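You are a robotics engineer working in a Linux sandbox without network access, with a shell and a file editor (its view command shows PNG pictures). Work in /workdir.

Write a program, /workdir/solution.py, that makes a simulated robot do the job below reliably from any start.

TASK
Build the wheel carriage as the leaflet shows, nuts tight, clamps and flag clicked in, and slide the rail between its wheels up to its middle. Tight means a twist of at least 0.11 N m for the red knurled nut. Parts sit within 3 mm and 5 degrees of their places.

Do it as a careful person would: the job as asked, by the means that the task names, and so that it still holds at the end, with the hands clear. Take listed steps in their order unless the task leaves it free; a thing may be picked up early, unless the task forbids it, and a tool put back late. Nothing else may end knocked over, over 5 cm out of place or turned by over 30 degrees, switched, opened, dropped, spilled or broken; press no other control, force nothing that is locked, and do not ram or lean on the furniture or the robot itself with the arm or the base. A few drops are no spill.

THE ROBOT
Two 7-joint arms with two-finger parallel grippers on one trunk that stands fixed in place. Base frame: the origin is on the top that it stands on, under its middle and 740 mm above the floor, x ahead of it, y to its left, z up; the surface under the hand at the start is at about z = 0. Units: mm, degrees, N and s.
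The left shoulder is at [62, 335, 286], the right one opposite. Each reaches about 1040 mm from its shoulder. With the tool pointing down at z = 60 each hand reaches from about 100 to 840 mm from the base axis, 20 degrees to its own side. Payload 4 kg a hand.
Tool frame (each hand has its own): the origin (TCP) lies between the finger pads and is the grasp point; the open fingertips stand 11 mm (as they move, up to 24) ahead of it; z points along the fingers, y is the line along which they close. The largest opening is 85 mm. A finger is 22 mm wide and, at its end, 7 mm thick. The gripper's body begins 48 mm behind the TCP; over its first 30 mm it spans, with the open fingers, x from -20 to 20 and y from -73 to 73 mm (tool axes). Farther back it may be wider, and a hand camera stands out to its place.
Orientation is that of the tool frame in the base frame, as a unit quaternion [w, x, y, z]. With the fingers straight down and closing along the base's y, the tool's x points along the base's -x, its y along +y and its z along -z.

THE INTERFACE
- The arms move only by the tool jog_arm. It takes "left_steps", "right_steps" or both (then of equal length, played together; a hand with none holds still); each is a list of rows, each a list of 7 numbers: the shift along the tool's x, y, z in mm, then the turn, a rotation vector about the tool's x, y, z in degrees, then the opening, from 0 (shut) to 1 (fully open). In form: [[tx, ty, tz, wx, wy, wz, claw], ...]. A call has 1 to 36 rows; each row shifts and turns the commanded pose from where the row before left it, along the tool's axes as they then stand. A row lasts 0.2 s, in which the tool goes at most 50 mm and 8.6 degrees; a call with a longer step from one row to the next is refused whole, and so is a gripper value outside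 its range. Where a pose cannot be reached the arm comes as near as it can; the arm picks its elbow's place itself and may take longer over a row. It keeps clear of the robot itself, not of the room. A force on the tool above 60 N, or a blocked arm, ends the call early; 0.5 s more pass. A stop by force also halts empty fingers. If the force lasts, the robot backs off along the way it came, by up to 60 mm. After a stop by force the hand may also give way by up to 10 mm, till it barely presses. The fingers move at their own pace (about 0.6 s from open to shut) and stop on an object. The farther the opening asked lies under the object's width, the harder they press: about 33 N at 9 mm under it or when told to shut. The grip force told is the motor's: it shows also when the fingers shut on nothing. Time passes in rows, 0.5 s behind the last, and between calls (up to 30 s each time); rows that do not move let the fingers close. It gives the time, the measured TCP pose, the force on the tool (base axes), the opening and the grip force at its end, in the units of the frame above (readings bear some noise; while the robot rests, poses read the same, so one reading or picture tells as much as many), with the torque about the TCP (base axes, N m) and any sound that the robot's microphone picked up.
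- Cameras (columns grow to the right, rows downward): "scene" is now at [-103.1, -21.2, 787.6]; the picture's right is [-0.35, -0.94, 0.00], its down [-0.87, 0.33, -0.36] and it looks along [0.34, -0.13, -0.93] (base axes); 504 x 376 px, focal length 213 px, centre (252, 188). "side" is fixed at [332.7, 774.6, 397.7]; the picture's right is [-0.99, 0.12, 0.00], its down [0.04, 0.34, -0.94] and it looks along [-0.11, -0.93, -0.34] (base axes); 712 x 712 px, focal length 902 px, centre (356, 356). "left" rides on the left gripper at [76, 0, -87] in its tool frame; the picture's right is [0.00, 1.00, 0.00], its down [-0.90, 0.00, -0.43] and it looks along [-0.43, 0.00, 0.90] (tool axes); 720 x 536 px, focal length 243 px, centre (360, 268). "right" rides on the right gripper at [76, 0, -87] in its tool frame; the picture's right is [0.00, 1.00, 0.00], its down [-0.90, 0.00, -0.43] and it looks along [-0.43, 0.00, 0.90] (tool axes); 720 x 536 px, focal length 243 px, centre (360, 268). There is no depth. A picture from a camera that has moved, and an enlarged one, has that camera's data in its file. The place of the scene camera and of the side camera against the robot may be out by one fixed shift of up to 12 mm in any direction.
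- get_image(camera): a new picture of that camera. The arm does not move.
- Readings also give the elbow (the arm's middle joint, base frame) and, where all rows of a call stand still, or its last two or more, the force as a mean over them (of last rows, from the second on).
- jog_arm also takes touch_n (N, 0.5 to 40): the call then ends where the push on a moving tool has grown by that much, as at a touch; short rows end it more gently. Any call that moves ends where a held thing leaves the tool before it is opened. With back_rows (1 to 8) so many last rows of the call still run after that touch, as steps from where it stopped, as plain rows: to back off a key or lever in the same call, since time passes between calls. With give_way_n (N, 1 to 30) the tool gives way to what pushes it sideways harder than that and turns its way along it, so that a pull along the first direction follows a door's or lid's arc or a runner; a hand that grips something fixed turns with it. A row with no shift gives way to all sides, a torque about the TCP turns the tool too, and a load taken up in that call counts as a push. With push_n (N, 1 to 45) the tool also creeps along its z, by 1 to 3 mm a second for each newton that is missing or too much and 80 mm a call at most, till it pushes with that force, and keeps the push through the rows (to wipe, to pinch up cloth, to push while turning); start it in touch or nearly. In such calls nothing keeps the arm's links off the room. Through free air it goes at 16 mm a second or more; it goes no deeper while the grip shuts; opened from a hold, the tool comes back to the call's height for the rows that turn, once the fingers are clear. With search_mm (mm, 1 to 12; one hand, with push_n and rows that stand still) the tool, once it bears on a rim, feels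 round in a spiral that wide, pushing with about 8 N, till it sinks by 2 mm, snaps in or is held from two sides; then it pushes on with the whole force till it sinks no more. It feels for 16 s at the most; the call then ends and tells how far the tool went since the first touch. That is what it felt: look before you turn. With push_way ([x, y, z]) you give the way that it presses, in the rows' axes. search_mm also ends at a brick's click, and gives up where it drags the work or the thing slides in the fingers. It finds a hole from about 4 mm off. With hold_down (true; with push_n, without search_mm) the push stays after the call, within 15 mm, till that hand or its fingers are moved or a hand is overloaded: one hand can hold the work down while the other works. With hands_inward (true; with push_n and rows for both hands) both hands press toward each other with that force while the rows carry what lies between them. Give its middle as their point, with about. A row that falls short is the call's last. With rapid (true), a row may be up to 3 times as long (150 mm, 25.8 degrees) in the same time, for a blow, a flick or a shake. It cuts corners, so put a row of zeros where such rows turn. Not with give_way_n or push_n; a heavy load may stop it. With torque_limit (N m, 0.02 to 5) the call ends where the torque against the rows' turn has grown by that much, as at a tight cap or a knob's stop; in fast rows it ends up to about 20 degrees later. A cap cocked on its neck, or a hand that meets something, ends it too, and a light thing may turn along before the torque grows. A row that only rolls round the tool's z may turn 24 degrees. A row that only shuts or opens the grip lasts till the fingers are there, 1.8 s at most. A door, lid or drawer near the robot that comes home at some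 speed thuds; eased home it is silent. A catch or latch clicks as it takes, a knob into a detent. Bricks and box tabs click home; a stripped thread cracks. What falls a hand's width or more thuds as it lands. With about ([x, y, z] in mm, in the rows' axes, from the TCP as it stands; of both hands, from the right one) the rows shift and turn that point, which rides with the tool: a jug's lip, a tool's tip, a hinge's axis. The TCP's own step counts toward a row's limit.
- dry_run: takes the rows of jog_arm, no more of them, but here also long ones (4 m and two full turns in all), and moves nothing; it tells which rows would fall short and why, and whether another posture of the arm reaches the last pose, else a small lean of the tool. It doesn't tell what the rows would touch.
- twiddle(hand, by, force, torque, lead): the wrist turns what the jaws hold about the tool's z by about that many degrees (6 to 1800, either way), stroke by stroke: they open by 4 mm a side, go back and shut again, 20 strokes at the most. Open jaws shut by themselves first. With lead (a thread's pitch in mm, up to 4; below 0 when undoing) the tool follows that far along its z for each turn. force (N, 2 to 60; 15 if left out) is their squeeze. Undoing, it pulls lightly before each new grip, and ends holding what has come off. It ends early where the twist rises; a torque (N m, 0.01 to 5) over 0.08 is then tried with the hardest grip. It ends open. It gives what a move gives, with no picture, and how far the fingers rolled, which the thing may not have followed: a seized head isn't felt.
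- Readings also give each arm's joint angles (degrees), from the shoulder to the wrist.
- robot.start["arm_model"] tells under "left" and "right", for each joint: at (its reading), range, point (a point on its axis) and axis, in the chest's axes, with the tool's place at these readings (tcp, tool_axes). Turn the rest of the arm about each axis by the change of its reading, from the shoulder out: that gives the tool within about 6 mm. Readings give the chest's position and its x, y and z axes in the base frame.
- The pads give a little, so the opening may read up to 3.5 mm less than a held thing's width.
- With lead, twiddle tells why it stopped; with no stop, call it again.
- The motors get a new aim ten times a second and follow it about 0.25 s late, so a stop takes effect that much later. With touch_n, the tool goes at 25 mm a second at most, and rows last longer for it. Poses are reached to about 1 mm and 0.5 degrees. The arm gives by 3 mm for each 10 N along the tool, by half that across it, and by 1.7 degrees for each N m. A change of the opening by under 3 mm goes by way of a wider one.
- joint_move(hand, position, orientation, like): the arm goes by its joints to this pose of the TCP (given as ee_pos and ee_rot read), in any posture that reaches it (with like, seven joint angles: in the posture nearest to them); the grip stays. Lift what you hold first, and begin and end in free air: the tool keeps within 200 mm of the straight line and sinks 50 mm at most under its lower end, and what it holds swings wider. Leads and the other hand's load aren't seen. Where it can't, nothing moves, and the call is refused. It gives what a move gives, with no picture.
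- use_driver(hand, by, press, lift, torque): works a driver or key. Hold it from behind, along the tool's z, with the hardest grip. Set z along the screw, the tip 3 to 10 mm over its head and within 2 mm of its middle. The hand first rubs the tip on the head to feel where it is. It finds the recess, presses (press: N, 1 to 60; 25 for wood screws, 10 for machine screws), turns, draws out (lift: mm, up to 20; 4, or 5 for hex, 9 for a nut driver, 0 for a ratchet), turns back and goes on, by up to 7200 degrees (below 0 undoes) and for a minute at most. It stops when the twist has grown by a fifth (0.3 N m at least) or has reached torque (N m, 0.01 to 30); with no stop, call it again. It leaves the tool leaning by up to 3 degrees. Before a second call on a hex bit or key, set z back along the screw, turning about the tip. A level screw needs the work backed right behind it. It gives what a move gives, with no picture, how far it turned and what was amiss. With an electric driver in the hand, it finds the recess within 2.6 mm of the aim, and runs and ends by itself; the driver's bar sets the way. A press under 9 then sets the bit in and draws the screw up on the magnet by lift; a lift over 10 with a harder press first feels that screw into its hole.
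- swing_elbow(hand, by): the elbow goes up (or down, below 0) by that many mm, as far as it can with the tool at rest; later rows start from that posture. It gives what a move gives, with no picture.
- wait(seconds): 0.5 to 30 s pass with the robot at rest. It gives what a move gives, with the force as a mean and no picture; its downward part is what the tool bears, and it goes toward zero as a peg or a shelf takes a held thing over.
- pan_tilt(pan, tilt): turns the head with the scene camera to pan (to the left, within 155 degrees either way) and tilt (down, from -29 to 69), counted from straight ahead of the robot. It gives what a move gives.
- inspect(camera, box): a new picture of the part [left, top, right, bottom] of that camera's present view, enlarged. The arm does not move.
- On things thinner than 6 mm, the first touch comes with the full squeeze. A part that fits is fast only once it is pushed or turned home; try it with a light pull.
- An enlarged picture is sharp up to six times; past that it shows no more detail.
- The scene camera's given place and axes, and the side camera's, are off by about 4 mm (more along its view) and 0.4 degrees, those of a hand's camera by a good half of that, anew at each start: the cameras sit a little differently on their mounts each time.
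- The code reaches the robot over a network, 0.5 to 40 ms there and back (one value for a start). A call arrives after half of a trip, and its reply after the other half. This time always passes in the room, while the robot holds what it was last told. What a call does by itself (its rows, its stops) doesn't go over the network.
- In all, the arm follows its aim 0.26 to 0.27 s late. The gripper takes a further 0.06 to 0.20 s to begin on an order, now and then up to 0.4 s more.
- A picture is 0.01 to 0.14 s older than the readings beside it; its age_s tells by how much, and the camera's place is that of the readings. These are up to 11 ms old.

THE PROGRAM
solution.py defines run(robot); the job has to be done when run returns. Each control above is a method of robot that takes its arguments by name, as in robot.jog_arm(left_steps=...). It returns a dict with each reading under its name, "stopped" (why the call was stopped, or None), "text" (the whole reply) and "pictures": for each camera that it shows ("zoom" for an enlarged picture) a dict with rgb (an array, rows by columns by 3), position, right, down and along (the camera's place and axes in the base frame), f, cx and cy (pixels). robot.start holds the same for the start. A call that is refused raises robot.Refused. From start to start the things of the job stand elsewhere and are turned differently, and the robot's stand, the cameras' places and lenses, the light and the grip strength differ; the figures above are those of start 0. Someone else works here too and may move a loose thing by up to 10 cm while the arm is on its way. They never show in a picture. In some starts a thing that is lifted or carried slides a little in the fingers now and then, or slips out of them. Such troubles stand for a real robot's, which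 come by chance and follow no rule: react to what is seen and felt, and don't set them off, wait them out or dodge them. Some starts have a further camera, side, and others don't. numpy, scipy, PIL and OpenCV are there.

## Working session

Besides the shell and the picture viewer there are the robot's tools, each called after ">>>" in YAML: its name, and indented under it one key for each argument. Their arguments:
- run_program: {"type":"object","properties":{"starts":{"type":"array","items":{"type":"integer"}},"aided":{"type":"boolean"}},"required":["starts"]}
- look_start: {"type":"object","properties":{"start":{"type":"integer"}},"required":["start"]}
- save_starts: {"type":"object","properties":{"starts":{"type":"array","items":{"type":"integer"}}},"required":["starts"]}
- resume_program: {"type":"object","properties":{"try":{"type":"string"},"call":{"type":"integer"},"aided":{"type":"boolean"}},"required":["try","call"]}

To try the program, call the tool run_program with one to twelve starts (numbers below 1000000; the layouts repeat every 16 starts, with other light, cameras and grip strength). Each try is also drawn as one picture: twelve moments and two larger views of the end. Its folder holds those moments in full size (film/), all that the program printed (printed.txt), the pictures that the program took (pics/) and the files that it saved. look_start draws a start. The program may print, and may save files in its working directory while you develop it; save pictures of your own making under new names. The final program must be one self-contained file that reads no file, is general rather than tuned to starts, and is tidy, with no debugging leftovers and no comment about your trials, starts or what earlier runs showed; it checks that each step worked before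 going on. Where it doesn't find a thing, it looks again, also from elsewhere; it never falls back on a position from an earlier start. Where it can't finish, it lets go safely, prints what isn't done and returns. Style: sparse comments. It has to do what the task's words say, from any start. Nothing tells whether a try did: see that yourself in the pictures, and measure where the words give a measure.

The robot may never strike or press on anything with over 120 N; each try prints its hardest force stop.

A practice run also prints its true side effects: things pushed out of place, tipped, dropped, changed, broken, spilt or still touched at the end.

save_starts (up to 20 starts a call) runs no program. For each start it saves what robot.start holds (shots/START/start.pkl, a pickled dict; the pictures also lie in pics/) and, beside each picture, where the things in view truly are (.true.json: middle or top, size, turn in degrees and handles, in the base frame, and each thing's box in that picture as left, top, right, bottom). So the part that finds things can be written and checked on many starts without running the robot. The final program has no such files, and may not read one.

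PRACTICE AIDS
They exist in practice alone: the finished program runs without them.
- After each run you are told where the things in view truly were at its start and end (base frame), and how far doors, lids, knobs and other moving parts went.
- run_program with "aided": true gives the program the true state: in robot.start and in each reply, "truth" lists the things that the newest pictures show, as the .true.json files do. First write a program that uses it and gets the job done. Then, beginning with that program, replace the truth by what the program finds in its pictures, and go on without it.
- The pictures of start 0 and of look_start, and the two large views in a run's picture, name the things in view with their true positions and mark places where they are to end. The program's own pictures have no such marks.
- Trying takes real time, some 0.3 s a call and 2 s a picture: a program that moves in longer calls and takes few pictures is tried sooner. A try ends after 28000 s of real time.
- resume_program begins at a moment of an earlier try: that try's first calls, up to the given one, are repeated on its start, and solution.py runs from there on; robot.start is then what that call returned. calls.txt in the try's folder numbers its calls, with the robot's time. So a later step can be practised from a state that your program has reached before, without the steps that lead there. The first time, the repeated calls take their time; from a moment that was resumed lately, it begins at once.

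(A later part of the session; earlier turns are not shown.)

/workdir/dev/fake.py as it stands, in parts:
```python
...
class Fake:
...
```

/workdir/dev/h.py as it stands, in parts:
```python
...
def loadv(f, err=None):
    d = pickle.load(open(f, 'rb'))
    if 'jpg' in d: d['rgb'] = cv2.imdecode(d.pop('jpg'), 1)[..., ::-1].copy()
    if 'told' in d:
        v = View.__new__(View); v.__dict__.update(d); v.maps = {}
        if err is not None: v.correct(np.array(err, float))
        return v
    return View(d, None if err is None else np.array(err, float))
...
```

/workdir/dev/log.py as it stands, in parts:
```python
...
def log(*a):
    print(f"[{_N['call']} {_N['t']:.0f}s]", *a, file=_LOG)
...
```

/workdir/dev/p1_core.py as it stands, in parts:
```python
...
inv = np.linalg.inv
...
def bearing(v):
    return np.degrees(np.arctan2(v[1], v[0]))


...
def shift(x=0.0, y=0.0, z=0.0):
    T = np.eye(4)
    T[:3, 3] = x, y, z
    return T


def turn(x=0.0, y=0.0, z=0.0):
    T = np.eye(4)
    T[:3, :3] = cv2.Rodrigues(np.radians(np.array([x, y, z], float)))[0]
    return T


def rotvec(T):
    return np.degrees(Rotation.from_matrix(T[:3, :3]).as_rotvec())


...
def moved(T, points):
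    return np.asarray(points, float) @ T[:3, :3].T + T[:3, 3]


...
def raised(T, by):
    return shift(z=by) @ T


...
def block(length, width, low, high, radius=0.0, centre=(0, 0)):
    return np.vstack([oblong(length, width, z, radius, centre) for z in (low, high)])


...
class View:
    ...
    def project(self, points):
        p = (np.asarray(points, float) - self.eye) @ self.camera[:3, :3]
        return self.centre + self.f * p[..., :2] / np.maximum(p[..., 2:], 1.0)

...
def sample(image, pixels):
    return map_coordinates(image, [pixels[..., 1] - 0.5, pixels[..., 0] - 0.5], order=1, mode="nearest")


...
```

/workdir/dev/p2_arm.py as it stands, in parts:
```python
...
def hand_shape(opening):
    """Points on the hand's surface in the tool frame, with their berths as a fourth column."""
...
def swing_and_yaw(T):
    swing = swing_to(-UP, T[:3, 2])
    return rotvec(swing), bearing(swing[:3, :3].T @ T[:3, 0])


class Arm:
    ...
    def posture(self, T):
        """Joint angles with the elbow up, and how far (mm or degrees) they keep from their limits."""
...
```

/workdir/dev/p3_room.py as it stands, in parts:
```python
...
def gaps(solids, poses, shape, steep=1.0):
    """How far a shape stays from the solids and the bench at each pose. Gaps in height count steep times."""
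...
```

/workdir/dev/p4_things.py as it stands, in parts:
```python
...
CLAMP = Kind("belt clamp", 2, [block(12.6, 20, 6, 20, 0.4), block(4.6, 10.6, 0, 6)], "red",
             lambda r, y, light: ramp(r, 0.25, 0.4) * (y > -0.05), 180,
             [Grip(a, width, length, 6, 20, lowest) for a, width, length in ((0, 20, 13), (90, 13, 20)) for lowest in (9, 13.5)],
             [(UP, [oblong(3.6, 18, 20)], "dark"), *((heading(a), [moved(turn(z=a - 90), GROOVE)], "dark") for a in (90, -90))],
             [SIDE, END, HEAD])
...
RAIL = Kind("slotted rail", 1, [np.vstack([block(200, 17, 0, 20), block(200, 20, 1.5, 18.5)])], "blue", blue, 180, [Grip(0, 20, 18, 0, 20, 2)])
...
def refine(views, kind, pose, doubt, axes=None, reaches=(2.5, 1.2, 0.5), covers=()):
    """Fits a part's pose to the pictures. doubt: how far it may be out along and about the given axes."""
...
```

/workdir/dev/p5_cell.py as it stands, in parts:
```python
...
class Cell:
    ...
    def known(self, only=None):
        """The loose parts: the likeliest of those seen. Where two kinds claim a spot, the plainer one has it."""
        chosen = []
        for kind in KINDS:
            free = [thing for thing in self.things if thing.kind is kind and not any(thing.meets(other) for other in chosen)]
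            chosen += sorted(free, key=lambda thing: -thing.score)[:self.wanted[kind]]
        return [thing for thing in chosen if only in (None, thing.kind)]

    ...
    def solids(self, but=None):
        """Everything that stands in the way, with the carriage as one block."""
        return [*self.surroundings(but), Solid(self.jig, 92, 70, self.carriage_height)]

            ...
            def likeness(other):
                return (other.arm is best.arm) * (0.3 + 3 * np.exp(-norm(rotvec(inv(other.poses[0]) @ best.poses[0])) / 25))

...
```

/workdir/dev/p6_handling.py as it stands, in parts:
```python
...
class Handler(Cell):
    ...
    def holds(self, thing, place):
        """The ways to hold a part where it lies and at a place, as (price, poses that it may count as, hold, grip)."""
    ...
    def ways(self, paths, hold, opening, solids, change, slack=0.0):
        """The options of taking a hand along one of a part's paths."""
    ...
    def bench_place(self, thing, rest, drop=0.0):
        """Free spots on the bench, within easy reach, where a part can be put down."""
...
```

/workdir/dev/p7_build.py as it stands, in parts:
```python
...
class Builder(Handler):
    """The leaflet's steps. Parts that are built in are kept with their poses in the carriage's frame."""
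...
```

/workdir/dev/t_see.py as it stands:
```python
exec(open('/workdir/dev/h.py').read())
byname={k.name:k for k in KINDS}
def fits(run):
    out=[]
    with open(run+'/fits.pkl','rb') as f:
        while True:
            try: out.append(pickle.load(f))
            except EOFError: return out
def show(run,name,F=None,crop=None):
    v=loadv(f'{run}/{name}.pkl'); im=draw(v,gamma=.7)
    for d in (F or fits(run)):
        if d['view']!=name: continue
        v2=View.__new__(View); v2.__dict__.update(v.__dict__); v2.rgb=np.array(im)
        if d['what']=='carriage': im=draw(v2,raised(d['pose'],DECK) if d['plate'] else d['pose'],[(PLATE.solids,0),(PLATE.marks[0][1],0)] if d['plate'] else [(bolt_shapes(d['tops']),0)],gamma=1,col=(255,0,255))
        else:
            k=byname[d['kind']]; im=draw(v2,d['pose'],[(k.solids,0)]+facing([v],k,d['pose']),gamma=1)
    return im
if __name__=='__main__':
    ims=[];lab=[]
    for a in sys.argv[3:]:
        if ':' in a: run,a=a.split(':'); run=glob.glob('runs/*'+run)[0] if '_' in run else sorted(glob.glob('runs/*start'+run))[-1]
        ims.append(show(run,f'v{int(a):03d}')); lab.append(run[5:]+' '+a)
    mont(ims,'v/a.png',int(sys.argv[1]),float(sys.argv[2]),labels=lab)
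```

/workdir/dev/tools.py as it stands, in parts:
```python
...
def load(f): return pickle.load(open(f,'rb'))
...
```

View /workdir/v/a.png

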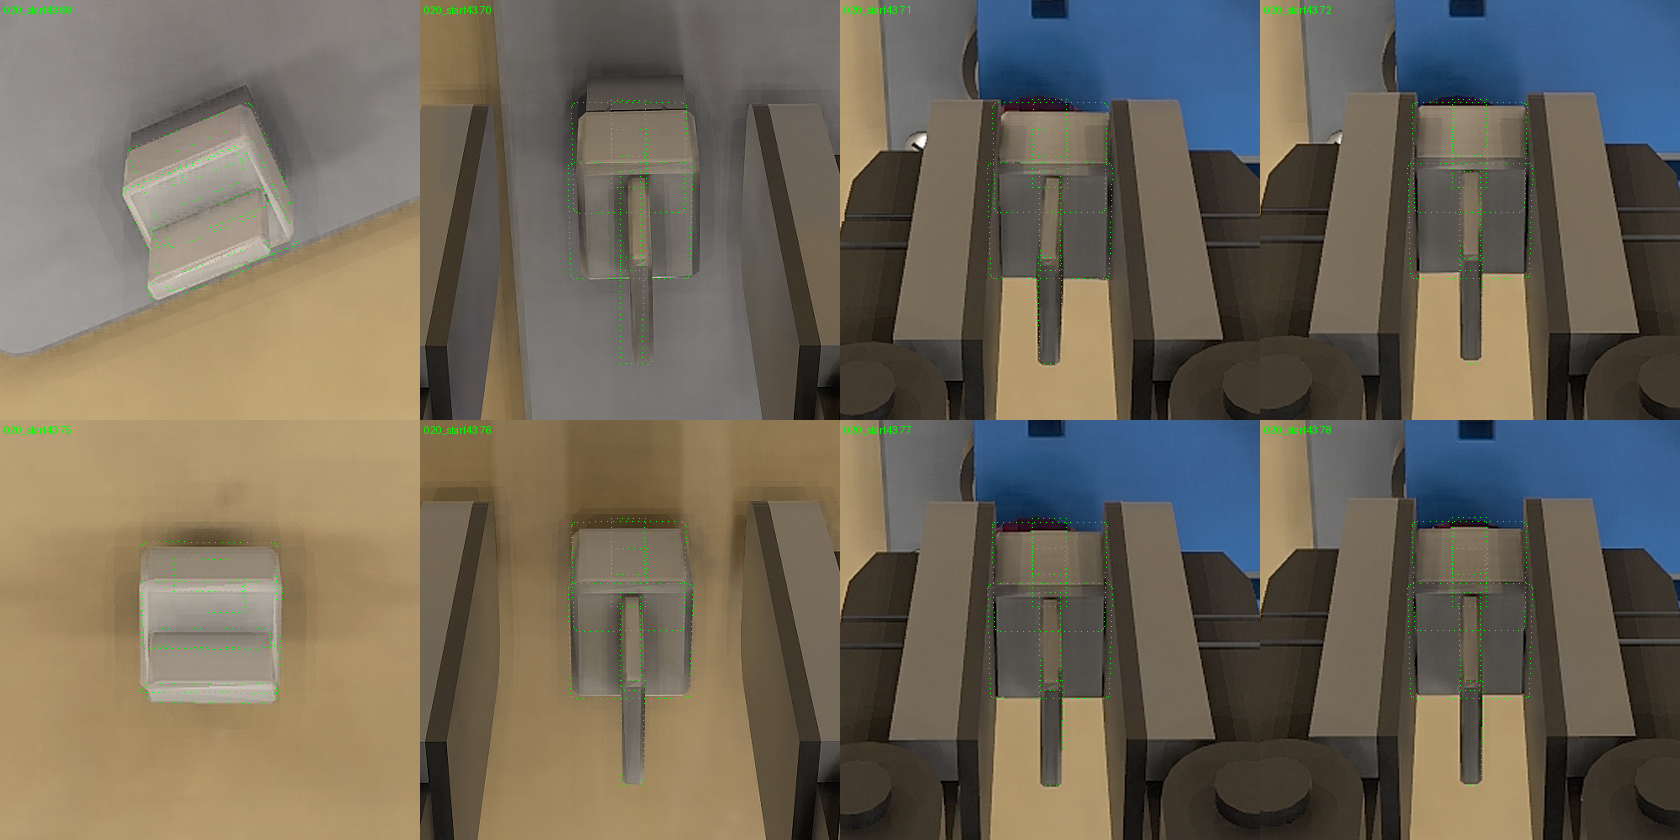

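```bash
cd /workdir
cat dev/fake.py; cat > dev/st.py <<'E'
exec(open('/workdir/dev/t_see.py').read().split("if __name__")[0]); exec(open('dev/fake.py').read())
def state(run, call):
    run=glob.glob('runs/*'+run)[0]; r=Fake(int(run.split('start')[1])%16); c=Builder(r)
    class U(pickle.Unpickler):
        def persistent_load(s,p): return r if p[0]=='robot' else globals()[p[1]] if p[0]=='cls' else byname[p[1]]
    fresh=[a.__dict__ for a in c.arms]
    k,d=U(open(f'{run}/state{call}.pkl','rb')).load(); c.__dict__.update(d)
    for a,f in zip(c.arms,fresh): a.__dict__={**f,**a.__dict__}
    return c,fits(run)
E
cat > /tmp/t.py <<'E'
exec(open('/workdir/dev/st.py').read())
c,Fs=state('020_start43',596)
P=[d for d in Fs if d['view']=='v085'][0]['pose']; print(P)
t=c.known(CLAMP)[0]; t.pose=P
pl=c.bench_place(t,CLAMP.rests[0][0]); print([p[-1][:3,3] for p in pl.paths[::12]])
S=c.solids(but=t)
for price,poses,hold,grip in c.holds(t,pl):
    T=poses[0]@hold; path=[shift(*-35*T[:3,2])@raised(T,12),raised(T,12),T]
    print(round(price,1),grip.width,T[:3,3],swing_and_yaw(T),[round(min(a.posture(p)[1] for p in path)) for a in c.arms],gaps(S,path,hand_shape(28),5),len(c.ways(pl.paths,hold,28,pl.solids,.2)))
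E
python /tmp/t.py
```

```text
"""kinematic stand-in for offline planning tests"""
class Fake:
    class Refused(Exception): pass
    def __init__(self, s):
        self.start = pickle.load(open(f'/workdir/shots/{s}/start.pkl','rb')); self.t=0; self.lifts=0
        self.k = {x: Arm(self, x) for x in ('left','right')}
        self.q = {x: self.k[x].joints for x in self.k}; self.T = {x: self.k[x].pose for x in self.k}; self.w={x:85. for x in self.k}; self.trail=[]
    def reply(self, text=''):
        r = dict(stopped=None, text=text, time_s=self.t)
        for x in self.k:
            a,b,c,w = Rotation.from_matrix(self.T[x][:3,:3]).as_quat()
            r.update({x+'_ee_pos': self.T[x][:3,3], x+'_ee_rot': [w,a,b,c], x+'_ft_force':[0,0,0], x+'_torque':[0,0,0], x+'_grip_width': self.w[x], x+'_joint angles': self.q[x]})
        return r
    def play(self, k, real):
        x = 'left' if 'left_steps' in k else 'right'; a=self.k[x]; T,q=self.T[x],self.q[x]; bad=False
        for r in k[x+'_steps']:
            G = T@shift(*r[:3])@turn(*r[3:6])
            if real: assert norm(r[:3])<=50 and norm(r[3:6])<=8.6, r
            for P in a.steps(T,G): q=a.track(q,P)
            T=G; bad |= a.leeway(q)<0 or norm(a.chain(q)[2][:3,3]-T[:3,3])>3
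            if real: self.trail.append((x,q)); self.t+=.2; self.w[x]=r[6]*85
        if real: self.T[x],self.q[x]=T,q; self.t+=.5
        return self.reply(('out of reach' if real else 'would fall short') if bad else '')
    def jog_arm(self, **k): return self.play(k, True)
    def dry_run(self, **k): return self.play(k, False)
    def swing_elbow(self, hand, by):
        a=self.k[hand]; self.q[hand]=a.track(a.track((a.posture(self.T[hand])[0]+self.q[hand])/2, self.T[hand]),self.T[hand]); self.t+=2; self.lifts+=1; return self.reply()
    def joint_move(self, hand, position, orientation, like):
        w,x,y,z=orientation; T=shift(*position); T[:3,:3]=Rotation.from_quat([x,y,z,w]).as_matrix(); a=self.k[hand]
        self.jumps=getattr(self,'jumps',0)+1
        self.T[hand]=T; self.q[hand]=a.track(np.array(like),T); self.t+=4; return self.reply()
[[  -0.      0.33   -0.94  296.88]
 [  -0.     -0.94   -0.33 -250.83]
 [  -1.     -0.      0.      6.59]
 [   0.      0.      0.      1.  ]]
[array([350.08, -61.21,   0.  ]), array([ 245.11, -131.26,    0.  ]), array([140.06, -26.31,   0.  ])]
6.2 20 [ 273.59 -259.04   27.69] (array([ 11.22, -31.83,   0.  ]), np.float64(19.415614841484466)) [-193, 38] [-38.02 -37.93 -37.93] 0
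6.2 20 [ 273.59 -259.04   27.69] (array([ 11.22, -31.83,   0.  ]), np.float64(19.415614841484466)) [-193, 38] [-38.02 -37.93 -37.93] 0
6.2 20 [ 273.59 -259.04   27.69] (array([ 11.22, -31.83,   0.  ]), np.float64(-160.58438515851554)) [-193, 38] [-47.29 -37.93 -37.93] 5
6.2 20 [ 273.59 -259.04   27.69] (array([ 11.22, -31.83,   0.  ]), np.float64(-160.58438515851554)) [-193, 38] [-47.29 -37.93 -37.93] 5
6.2 20 [ 270.14 -260.25   24.06] (array([ 18.7 , -53.05,   0.  ]), np.float64(-160.58438515851554)) [-160, 21] [-52.62 -53.04 -77.2 ] 15
6.2 20 [ 270.14 -260.25   24.06] (array([ 18.7 , -53.05,   0.  ]), np.float64(-160.58438515851554)) [-160, 21] [-52.62 -53.04 -77.2 ] 15
6.2 20 [ 270.14 -260.25   24.06] (array([ 18.7 , -53.05,   0.  ]), np.float64(19.415614841484466)) [-160, 21] [-42.43 -38.04 -38.04] 22
6.2 20 [ 270.14 -260.25   24.06] (array([ 18.7 , -53.05,   0.  ]), np.float64(19.415614841484466)) [-160, 21] [-42.43 -38.04 -38.04] 22
6.2 20 [ 271.31 -259.84   26.35] (array([ 14.96, -42.44,   0.  ]), np.float64(-160.58438515851554)) [-224, 30] [-52.57 -48.92 -48.92] 9
6.2 20 [ 271.31 -259.84   26.35] (array([ 14.96, -42.44,   0.  ]), np.float64(-160.58438515851554)) [-224, 30] [-52.57 -48.92 -48.92] 9
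6.2 20 [ 271.31 -259.84   26.35] (array([ 14.96, -42.44,   0.  ]), np.float64(19.415614841484466)) [-224, 30] [-37.1  -37.89 -37.89] 14
6.2 20 [ 271.31 -259.84   26.35] (array([ 14.96, -42.44,   0.  ]), np.float64(19.415614841484466)) [-224, 30] [-37.1  -37.89 -37.89] 14
```

```bash
cd /workdir; grep -h -i "slipped\|thud\|heard\|left the" runs/020_*/log.txt runs/019_*/log.txt | cut -c1-200; grep -v " go " runs/020_start44/log.txt | tail -62 | grep -v "lower to \(58\|67\)" | cut -c1-170; grep -B3 "twiddle" runs/020_start41/log.txt | grep " go "; grep -h "hold v" runs/020_*/log.txt | grep -v "0.0deg" | cut -c1-150; python -c "
import json;d=json.load(open('shots/0/'+[f for f in __import__('os').listdir('shots/0') if 'true' in f][0])) if any('true' in f for f in __import__('os').listdir('shots/0')) else json.load(open(__import__('glob').glob('shots/0/pics/*scene*true*')[0]))
print([t for t in (d['things'] if isinstance(d,dict) else d) if 'rail' in str(t)], [k for k in d] if isinstance(d,dict) else '')"
```

```text
[501 1178s] jog_arm heard: snap
[524 1212s] jog_arm heard: snap
[547 1247s] jog_arm heard: snap
[444 1170s] jog_arm heard: snap
[471 1212s] jog_arm heard: snap
[565 1282s] jog_arm heard: snap
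[593 1326s] jog_arm heard: snap
[602 1081s] lower to -3.0 f3: +2.5 side [ 0.9 -0. ] F [0.7 0.5 0.4] STOP
[607 1086s] examine v080 True nut [ 397.5 -183.7    6. ] tilt 0 yaw 0 sc 2.51
[610 1087s] best right price 0.1 [ 397.5 -183.7   26.8] yaw 90 swing 0 open 32 of 44
[614 1094s] picked v081 red knurled nut w 18.2 18.2 hold [ 0.9  0.  20.7] r [ 0.  -0.1 -0. ]
[617 1096s] best right price 0.0 [ 302.1 -209.4   78.7] yaw 92 swing 0 open None of 22
[619 1097s] hold v082 moved [ 0.  -0.5  0. ] 0.0deg w 18.2 shares [0.84] pres 0.90
[619 1097s] carriage v082 [ 0. -0.] -0.0deg [0.0]
[624 1103s] hold v083 moved [ 0.  0. -0.] 0.0deg w 18.2 shares [0.84] pres 0.91
[624 1103s] carriage v083 [ 0. -0.] -0.0deg [0.0]
[642 1125s] lower to 49.0 f7: +5.7 side [1.7 1.3] F [ 0.7 -0.4  1.2] STOP
[644 1128s] ===== tighten 1 real 1909
[646 1154s] twiddle fingers rolled: 300.0 | strokes: 2 | stopped: the grip shut on nothing
[649 1157s] TROUBLE the nut is not tight on the plate
[649 1157s] BACK OFF
[651 1159s] BACK OFF
[656 1162s] best right price 0.3 [ 302.1 -208.5   80.6] yaw -28 swing 0 open 27 of 44
[657 1162s] carriage v085 [ 0. -0.] -0.0deg [0.17]
[659 1184s] twiddle fingers rolled: 94.0 | strokes: 2 | stopped: the grip shut on nothing
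[662 1186s] TROUBLE the nut is not tight on the plate
[662 1186s] BACK OFF
[664 1189s] BACK OFF
[668 1195s] jump right True [ 66.   5.  45. 127.  -5.  50. -98.] [  29.    5.    4.  126.   -0.   49. -104.]
[671 1196s] best right price 0.3 [ 302.1 -208.5   79.8] yaw -73 swing 0 open 27 of 44
[672 1196s] carriage v087 [ 0. -0.] -0.0deg [0.06]
[674 1202s] twiddle fingers rolled: 0.0 | strokes: 0 | stopped: the jaws are shut, and hold nothing
[677 1204s] TROUBLE the nut is not tight on the plate
[677 1204s] BACK OFF
[679 1206s] BACK OFF
[684 1209s] best right price 0.3 [ 302.1 -208.5   79.8] yaw -73 swing 0 open 27 of 44
[685 1209s] carriage v089 [ 0. -0.] -0.0deg [0.06]
[687 1214s] twiddle fingers rolled: 0.0 | strokes: 0 | stopped: the jaws are shut, and hold nothing
[690 1217s] TROUBLE the nut is not tight on the plate
[690 1217s] BACK OFF
[692 1219s] BACK OFF
[697 1222s] best right price 0.3 [ 302.1 -208.5   79.8] yaw -73 swing 0 open 27 of 44
[698 1222s] carriage v091 [ 0. -0.] -0.0deg [0.06]
[700 1228s] twiddle fingers rolled: 0.0 | strokes: 0 | stopped: the jaws are shut, and hold nothing
[703 1230s] TROUBLE the nut is not tight on the plate
[703 1230s] BACK OFF
[705 1232s] BACK OFF
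[710 1235s] best right price 0.3 [ 302.1 -208.5   79.8] yaw -73 swing 0 open 27 of 44
[711 1235s] carriage v093 [ 0. -0.] -0.0deg [0.06]
[713 1241s] twiddle fingers rolled: 0.0 | strokes: 0 | stopped: the jaws are shut, and hold nothing
[716 1243s] TROUBLE the nut is not tight on the plate
[716 1243s] ===== g real 2178
[716 1243s] BACK OFF
[718 1245s] ===== park real 2180
[722 1254s] jump right True [ 11. -32.  48. 100.  23. 101. -43.] [-76. -12.   3.  99.   1.  92.  -1.]
[329 438s] go left [ 257.8 -295.   124.7] yaw 150 swing 0 True off [ 1.6  1.5 -3.3] J [ 63  60 -26  48  23  77 127]
[364 656s] go right [ 302.9 -280.   125.3] yaw 1 swing 0 True off [0.3 1.2 0.3] J [ -3  12 -16 136   5  33 -17]
[409 1033s] go right [ 271.5 -249.5  122.8] yaw -134 swing 0 True off [0.6 0.3 0.3] J [  61   10   46  141  -14   32 -137]
[564 1266s] hold v089 moved [-0.1  1.4 -3. ] 0.3deg w 20.3 shares [0.25, 0.71, 0.69, 0.7] pres 0.87
[220 294s] hold v042 moved [ 0.1 -0.9  0.2] 8.9deg w 12.0 shares [0.3, 0.43, 0.32, 0.45] pres 0.32
[515 1270s] hold v083 moved [ 0.1  0.8 -3.9] 0.8deg w 20.1 shares [0.2, 0.83, 0.83, 0.81] pres 0.92
[591 1318s] hold v083 moved [ 0.1 -1.2  1.5] 5.5deg w 19.9 shares [0.68, 0.83, 0.34, 0.4] pres 0.84
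[{'name': 'slotted rail', 'centre': [391.0, 28.0, 10.0], 'size': [200.0, 20.0, 20.0], 'yaw': -95.0, 'tilt': 0, 'foot_top_z': [0.0, 20.0], 'box': [174, 149, 223, 166]}] ['time_s', 'things']
```

```bash
cd /workdir; cat > /tmp/t.py <<'E'
import re,glob,numpy as np
np.set_printoptions(precision=2,suppress=True)
R={}
for f in sorted(glob.glob('runs/020_*/log.txt')+glob.glob('runs/019_*/log.txt')):
    prev={}
    for l in open(f):
        m=re.search(r'\] (jump|SWING) (\w+)',l)
        if m: prev[m[2]]=m[1]
        m=re.search(r'go (\w+) \[(.*?)\].*True off \[(.*?)\] J \[(.*?)\]',l)
        if m:
            off=np.array(m[3].split(),float); R.setdefault(prev.pop(m[1],'plain'),[]).append(off)
            if abs(off).max()>2.2: print(f[5:16],l.strip()[:150])
for k,v in R.items(): print(k,len(v),np.mean(v,0),np.std(v,0))
E
python /tmp/t.py; sed -n '/tighten 0/,/twiddle/p' runs/020_start41/log.txt | head -12
```

```text
019_start17 [54 95s] go left [209.5 241.1 226.7] yaw 60 swing 12 True off [ 0.7  0.4 -2.5] J [ 71  -5  41 129   1  67 -91]
019_start17 [72 117s] go left [164.1  25.8 230. ] yaw 60 swing 0 True off [ 2.9 -0.1 -1.2] J [  68    8   -2  114    0   58 -131]
019_start17 [142 206s] go left [284.8 208.6  93. ] yaw 60 swing 12 True off [ 0.9 -0.3  2.9] J [ 34  23   8 127  -4  42 -83]
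019_start17 [182 258s] go left [239.8 320.   86.6] yaw 60 swing 25 True off [-0.8 -4.2  1.2] J [ 13  27  12 131  -6  47 -56]
019_start17 [235 334s] go right [115.2 138.7  95. ] yaw 60 swing 0 True off [ 2.3 -1.7  0.3] J [ 70  38 -20  98  17  47 -38]
019_start17 [275 384s] go right [420.4 -92.8 148. ] yaw -30 swing 0 True off [-2.3  0.1 -0.7] J [ 41  27  11 104  -6  50 -58]
019_start17 [326 453s] go right [ 100.  -556.4  400. ] yaw -80 swing 0 True off [2.3 1.3 2.4] J [ -7 -23  44 100  16  96 -29]
019_start21 [174 245s] go left [ 99.8 556.4 400. ] yaw 80 swing 0 True off [-2.3 -0.4  0.2] J [-15 -21  42 100  14  95 -24]
020_start33 [585 1310s] go right [ 100.1 -556.5  400. ] yaw -80 swing 0 True off [-2.3 -0.6  0.7] J [ 19 -36  47 100  26 105 -51]
020_start41 [329 438s] go left [ 257.8 -295.   124.7] yaw 150 swing 0 True off [ 1.6  1.5 -3.3] J [ 63  60 -26  48  23  77 127]
020_start41 [547 1323s] go right [ 100.  -556.4  400. ] yaw -80 swing 0 True off [-0.2  1.7  4.1] J [-67 -13  10  99   2  93  -3]
020_start43 [5 13s] go right [ 100.  -556.5  400. ] yaw -80 swing 0 True off [-0.7  1.2 -2.6] J [-41 -15  28 101   7  92 -12]
020_start43 [75 120s] go left [ 95.    8.7 230. ] yaw 0 swing 0 True off [-0.2 -2.4 -0.2] J [ 77   8  -7 113   1  59 -85]
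020_start43 [92 138s] go left [230.1   8.7 114.5] yaw 0 swing 11 True off [1.4 2.5 0.9] J [ 46  28 -10 112  -6  47 -51]
020_start43 [146 206s] go left [ 254.4 -108.8   95. ] yaw -60 swing 0 True off [-1.2  0.7  2.8] J [ 55  38 -18  96  14  48 -19]
020_start43 [210 284s] go left [353.2 179.6  95. ] yaw -120 swing 0 True off [-2.9  0.8  2.7] J [ 26  23  -2 125   2  32  91]
020_start43 [255 335s] go left [264.8  29.3 113.9] yaw -120 swing 0 True off [-1.4  0.8  2.7] J [ 48  24  -9 118   6  38  59]
020_start43 [335 437s] go left [ 356.3 -165.6  148. ] yaw -60 swing 0 True off [ 0.7  2.7 -1.1] J [62 44  5 71 -4 65  4]
020_start43 [479 1133s] go left [263.7   9.3 120.7] yaw -89 swing 0 True off [ 0.8  2.4 -0.5] J [ 68  25  15 116 -10  41  42]
020_start43 [570 1288s] go left [ 332.4 -229.4  100. ] yaw -90 swing 0 True off [-2.1 -2.8 -0.4] J [67 53  5 61 -4 66 28]
020_start43 [584 1306s] go left [231.1 -22.8 126.6] yaw -90 swing 0 True off [-0.8  0.3  2.7] J [ 68  25   5 112  -2  43  28]
020_start44 [150 202s] go left [ 161.9 -175.5   72.1] yaw 0 swing 0 True off [ 2.7 -2.3 -1.8] J [ 70  44 -14  89  13  48 -89]
plain 450 [-0.01  0.02 -0.05] [0.8  0.84 0.86]
jump 74 [-0.24 -0.07 -0.17] [0.85 0.79 0.87]
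SWING 2 [0.25 0.05 0.15] [0.35 0.25 0.15]
[320 422s] ===== tighten 0 real 552
[320 422s] BACK OFF
[324 430s] go right [ 100.  -556.4  400. ] yaw -80 swing 0 True off [0.1 1.1 1.5] J [-47 -14  24 100   6  93 -10]
[326 433s] jump right True [-47. -14.  24. 100.   6.  93. -10.] [-76. -12.   3.  99.   1.  92.  -0.]
[329 438s] go left [ 257.8 -295.   124.7] yaw 150 swing 0 True off [ 1.6  1.5 -3.3] J [ 63  60 -26  48  23  77 127]
[329 438s] best left price 2.8 [ 257.8 -295.    84.7] yaw 150 swing 0 open 27 of 22
[330 438s] carriage v056 [0.7 0.2] 0.1deg [0.83]
[332 512s] twiddle fingers rolled: 940.0 | strokes: 6
```

```bash
cd /workdir; grep "lower to 55" runs/020_start43/log.txt | cut -c1-100; cat > /tmp/t.py <<'E'
import re,glob,numpy as np
for f in sorted(glob.glob('runs/020_*/log.txt')+glob.glob('runs/019_*/log.txt')):
    v=[np.array(m[1].split(),float) for l in open(f) if (m:=re.search(r'lower to 67.*side \[(.*?)\]',l))][:13]
    print(f[5:16],np.round(np.sqrt(np.mean(np.square(v))),2),np.abs(v).max())
E
python /tmp/t.py
```

```text
[482 1137s] lower to 55.0 f6: +0.0 side [ 2.3 -0.3] F [-0.4 -0.4 -0.1] 
[487 1147s] lower to 55.0 f6: +-1.2 side [ 1.1 -1.3] F [ 0.8 -0.1 -0.6] 
[490 1153s] lower to 55.0 f6: +-1.0 side [ 0.7 -2. ] F [-0.1  0.7 -0.7] 
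[493 1158s] lower to 55.0 f6: +-0.2 side [ 1.8 -0.5] F [-0.5  0.1  0.1] 
[496 1165s] lower to 55.0 f6: +-1.2 side [ 0.5 -0.6] F [-0.3  0.4 -0.8] 
[499 1170s] lower to 55.0 f6: +-0.2 side [ 1.8 -0.9] F [ 1.   0.1 -0.7] 
[502 1177s] lower to 55.0 f6: +-0.3 side [ 0.3 -0.3] F [0.1 0.6 0.3] 
[505 1183s] lower to 55.0 f6: +-1.8 side [ 0.9 -1.1] F [ 0.2  1.9 -0.3] 
[508 1189s] lower to 55.0 f6: +0.4 side [ 1.5 -1.3] F [ 0.5 -0.6 -0.5] 
[511 1195s] lower to 55.0 f6: +-0.2 side [ 1.1 -0.3] F [1.4 1.8 1.2] 
[514 1201s] lower to 55.0 f6: +-0.6 side [ 0.7 -0.4] F [-0.4  0.7 -0.1] 
[517 1207s] lower to 55.0 f6: +-0.3 side [ 1.4 -0.2] F [0.6 0.8 0.9] 
[520 1213s] lower to 55.0 f6: +-0.5 side [ 1.7 -2.4] F [-0.2  0.4  0. ] 
[523 1220s] lower to 55.0 f6: +-0.5 side [ 0.6 -1.1] F [-1.   1.7  1.2] 
[552 1258s] lower to 55.0 f6: +0.0 side [0.  0.2] F [ 0.9  0.8 -0.3] 
[557 1268s] lower to 55.0 f6: +2.6 side [-1.6  0.1] F [-0.1 -0.1 -0.1] STOP
[559 1270s] lower to 55.0 f6: +1.6 side [-2.1  0.5] F [ 1.1  1.6 -0.6] STOP
[561 1271s] lower to 55.0 f6: +-0.8 side [-1.1  0.8] F [ 0.6  2.5 -0.9] 
[564 1277s] lower to 55.0 f6: +-0.9 side [-2.  -0.2] F [0.2 1.1 0. ] 
[587 1310s] lower to 55.0 f6: +-1.1 side [1.6 0.6] F [ 0.2  0.  -0.5] 
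[592 1321s] lower to 55.0 f6: +0.7 side [-0.7  0. ] F [ 0.6 -0.3 -0.3] 
019_start17 0.9 2.1
019_start21 0.65 1.4
019_start25 0.58 1.2
019_start28 0.52 1.1
020_start33 0.41 1.2
020_start41 0.63 1.5
020_start43 0.78 1.5
020_start44 0.63 1.3
```

```bash
cd /workdir; cat > /tmp/t.py <<'E'
exec(open('/workdir/dev/t_see.py').read().split("if __name__")[0])
for run,ns in (('runs/020_start33',(90,91)),('runs/020_start41',(84,85,86,87))):
    C=[d for d in fits(run) if d['what']=='carriage'][-1]['pose']
    for n in ns:
        v=loadv(f'{run}/v{n:03d}.pkl'); side=np.sign(moved(inv(C),v.tool[:3,3])[0])
        u=np.arange(45,220,.25); out=[]
        for z in (41,39,30,26):
            P=np.array([[[side*x,y,z] for x in u] for y in np.linspace(-8,8,9)])
            b=sample(v.likeness(RAIL),v.project(moved(C,P))); p=np.sort(b,0)[-3]
            out.append(u[np.flatnonzero(p>.5)[-1]]-100)
        print(run[-2:],n,side,moved(inv(C),v.eye),moved(inv(C),v.tool[:3,3]),out)
# rail width in hand
for run,n in (('runs/020_start33',89),('runs/020_start41',83)):
    d=[d for d in fits(run) if d['view']==f'v{n:03d}' and d['what']=='hold'][0]; v=loadv(f'{run}/v{n:03d}.pkl')
    for w1,w2,c in ((17,20,1.5),(17,19.4,1.5),(16,20,3),(16,19,2),(17,20,4)):
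        RAIL.solids=[np.vstack([block(200,w1,0,20),block(200,w2,c,20-c)])]
        s,P=refine([v],RAIL,d['old'],[.3,1,0,0,0,1],turn(z=bearing(v.tool[:2,1])-90)); print(n,w1,w2,c,round(s,2),(inv(d['old'])@P)[:3,3],rotvec(inv(d['old'])@P))
E
python /tmp/t.py
```

```text
33 90 1.0 [ 55.6   -1.67 178.58] [128.93  -1.71  88.52] [np.float64(62.0), np.float64(63.5), np.float64(70.5), np.float64(73.5)]
33 91 1.0 [ -7.9   -1.54 179.87] [65.29 -1.11 89.7 ] [np.float64(-1.0), np.float64(0.5), np.float64(7.0), np.float64(10.5)]
41 84 1.0 [ 45.83  -1.26 175.25] [125.43   0.04  88.4 ] [np.float64(48.5), np.float64(50.0), np.float64(56.75), np.float64(59.75)]
41 85 1.0 [ 15.7   -2.24 177.13] [95.88 -0.84 90.82] [np.float64(19.5), np.float64(21.0), np.float64(28.75), np.float64(31.75)]
41 86 1.0 [-12.79  -0.89 177.93] [67.38  0.5  91.61] [np.float64(3.75), np.float64(5.25), np.float64(15.25), np.float64(18.75)]
41 87 1.0 [-17.18  -0.71 178.13] [63.01 -0.05 91.83] [np.float64(4.25), np.float64(5.75), np.float64(13.25), np.float64(16.5)]
89 17 20 1.5 0.43 [ 0.47  0.07 -0.  ] [ 0.   -0.   -0.22]
89 17 19.4 1.5 0.82 [ 0.48  0.25 -0.  ] [ 0.   -0.   -0.16]
89 16 20 3 0.52 [ 0.48  0.19 -0.  ] [ 0.   -0.   -0.18]
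89 16 19 2 0.57 [ 0.48  0.07 -0.  ] [-0.    0.    0.03]
89 17 20 4 0.77 [ 0.48  0.22 -0.  ] [ 0.   -0.   -0.15]
83 17 20 1.5 0.32 [ 0.12 -0.17 -0.  ] [-0.   -0.    0.16]
83 17 19.4 1.5 0.85 [ 0.13 -0.1   0.  ] [-0.   -0.    0.03]
83 16 20 3 0.65 [ 0.15 -0.11  0.  ] [-0.   -0.    0.01]
83 16 19 2 0.55 [ 0.15 -0.1   0.  ] [ 0.    0.   -0.06]
83 17 20 4 0.81 [ 0.12 -0.15 -0.  ] [-0.   -0.    0.03]
```

```bash
cd /workdir; ls runs/020_start33 runs/020_start33/film | grep -v "^v0\|^state"; cat > /tmp/t.py <<'E'
exec(open('/workdir/dev/t_see.py').read().split("if __name__")[0])
RAIL.solids=[np.vstack([block(200,17,0,20),block(200,19.4,1.5,18.5)])]
for run,ns in (('runs/020_start33',((90,68),(91,6))),('runs/020_start41',((87,13),))):
    C=[d for d in fits(run) if d['what']=='carriage'][-1]['pose']
    for n,u in ns:
        v=loadv(f'{run}/v{n:03d}.pkl')
        for pitch in (0,3,6):
            s,P=refine([v],RAIL,C@shift(u,0,29)@turn(y=pitch)@shift(z=-10),[3,1,3,0,5,1],C,(3,1.5,.7,.5),[moved(C,block(84,62,46,66))])
            Q=inv(C)@P; print(n,pitch,round(s,2),moved(Q,RAIL.middle),rotvec(Q))
E
python /tmp/t.py; cat runs/016_start0/printed.txt | tail -30 | cut -c1-200
```

```text
runs/020_start33:
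calls.txt
film
film.png
fits.pkl
log.txt
pics
printed.txt
solution.py

runs/020_start33/film:
00_0s.png
01_43s.png
02_71s.png
03_110s.png
04_156s.png
05_227s.png
06_285s.png
07_395s.png
08_660s.png
09_1023s.png
10_1139s.png
11_1316s.png
90 0 0.99 [68.16 -1.19 29.25] [ 0.    4.04 -0.01]
90 3 0.98 [68.45 -1.19 29.45] [ 0.    4.28 -0.01]
90 6 0.98 [68.67 -1.19 29.72] [ 0.    4.57 -0.01]
91 0 0.55 [ 6.27 -1.09 29.2 ] [ 0.    4.53 -0.94]
91 3 0.46 [ 6.59  0.31 29.33] [ 0.05  4.83 -1.82]
91 6 0.52 [ 4.01 -0.93 29.74] [ 0.05  6.2  -0.93]
87 0 0.67 [15.42 -1.13 27.31] [ 0.    5.41 -1.47]
87 3 0.66 [15.51 -1.13 27.29] [ 0.04  5.49 -1.47]
87 6 0.65 [15.62 -1.13 27.27] [ 0.08  5.56 -1.47]
   peg bottom 50.4
[562.4] push: p [261.8  11.1  84.1] off [-1.2   1.93  2.3 ] F [-0.4  0.   7.4] M [ 0.    0.02 -0.02] w 12.6 g 33.2 
   peg bottom 49.99999999999999
[564.0] push: p [261.8  11.3  84.1] off [-1.2   2.13  3.8 ] F [ 0.  -0.2  9.5] M [ 0.   -0.01 -0.02] w 12.6 g 33.1 
   peg bottom 49.99999999999999
[565.5] push: p [261.7  11.3  83.8] off [-1.3   2.13  5.  ] F [ 0.7 -0.7 13.1] M [ 0.04  0.03 -0.02] w 12.2 g 32.4 
   peg bottom 49.699999999999996
[567.0] push: p [261.8  11.4  83.7] off [-1.2   2.23  6.4 ] F [ 0.  -1.2 17.6] M [0.05 0.01 0.02] w 12.2 g 33.5 
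   peg bottom 49.6
[568.6] push: p [261.8  11.5  83.6] off [-1.2   2.33  7.8 ] F [-0.6 -1.1 19.8] M [-0.01 -0.03 -0.01] w 12.2 g 32.7 
   peg bottom 49.49999999999999
[570.1] push: p [261.8  11.6  83.4] off [-1.2   2.43  9.1 ] F [ 0.5  0.  12.9] M [-0.03 -0.19 -0.04] w 12.2 g 33.1 
   peg bottom 49.300000000000004
[571.7] push: p [262.4  10.6  78.3] off [-0.6   1.43  5.5 ] F [ 1.1 -2.3 17.3] M [0.05 0.   0.01] w 12.2 g 32.6 heard: snap
   peg bottom 44.199999999999996
[573.6] relaxed: p [262.4  10.9  78.6] off [0.  0.3 0.3] F [ 2.1 -2.4  3.5] M [ 0.07 -0.05 -0.01] w 12.2 g 32.9 
rail [390.18  27.57 -95.3 ] 0.646551724137931
[586.1] rail shut: p [390.2  29.2  25.4] off [ 0.02  1.63 -0.77] F [ 0.4 -0.4  0.6] M [ 0.05 -0.06  0.02] w 20.0 g 33.6 
[588.9] rail up: p [390.4  28.4  55.2] off [ 0.22  0.83 -0.97] F [ 0.2  0.6 -0.3] M [ 0.01 -0.02  0.01] w 20.0 g 33.1 
[592.2] before: p [ 247.9 -141.6   46.6] off [-0.01 -0.32  0.17] F [ 0.  -0.4 -1.3] M [ 0.04 -0.01 -0.01] w 20.0 g 33.4 
[595.1] u 135: p [ 247.2 -126.    45.7] off [-0.36  0.22 -0.7 ] F [-0.1 -0.8 -2. ] M [0.03 0.02 0.03] w 20.0 g 32.7 
[596.4] u 128: p [ 247.6 -118.8   46.1] off [ 0.2   0.42 -0.3 ] F [ 0.7 -0.1 -1.2] M [ 0.01 -0.01 -0.02] w 20.0 g 32.7 
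[597.8] u 120: p [ 247.1 -110.7   46.3] off [-0.12  0.53 -0.1 ] F [ 0.3  0.5 -0.1] M [ 0.   -0.01  0.  ] w 20.0 g 31.8 
[599.3] u 112: p [ 246.8 -102.7   45.4] off [-0.23  0.53 -1.  ] F [-0.5  0.3 -0.2] M [ 0.01 -0.02  0.03] w 20.0 g 32.8 
[600.9] u 104: p [246.4 -94.5  45.7] off [-0.45  0.73 -0.7 ] F [-1.  -0.3 -1.4] M [ 0.01 -0.04  0.  ] w 20.0 g 33.0 
[602.4] u 96: p [246.6 -86.5  46.1] off [-0.06  0.73 -0.3 ] F [1.4 0.2 1.3] M [ 0.13  0.01 -0.08] w 20.0 g 33.0 
[603.8] u 88: p [246.  -79.   46.2] off [-0.48  0.23 -0.2 ] F [-0.8  0.3  1. ] M [ 0.07  0.   -0.08] w 20.0 g 32.7 
[605.3] u 80: p [246.3 -70.8  45.9] off [ 0.01  0.44 -0.5 ] F [ 0.1 -0.3 -0.6] M [ 0.1   0.   -0.04] w 20.0 g 32.7 
[606.8] u 72: p [246.1 -62.8  46. ] off [-0.01  0.44 -0.4 ] F [ 0.6 -0.6  0.4] M [ 0.09  0.02 -0.08] w 20.0 g 32.4 
[608.2] u 64: p [245.9 -54.5  46. ] off [-0.02  0.74 -0.4 ] F [ 0.5 -0.9  0.4] M [ 0.01  0.03 -0.03] w 20.0 g 33.0 
```

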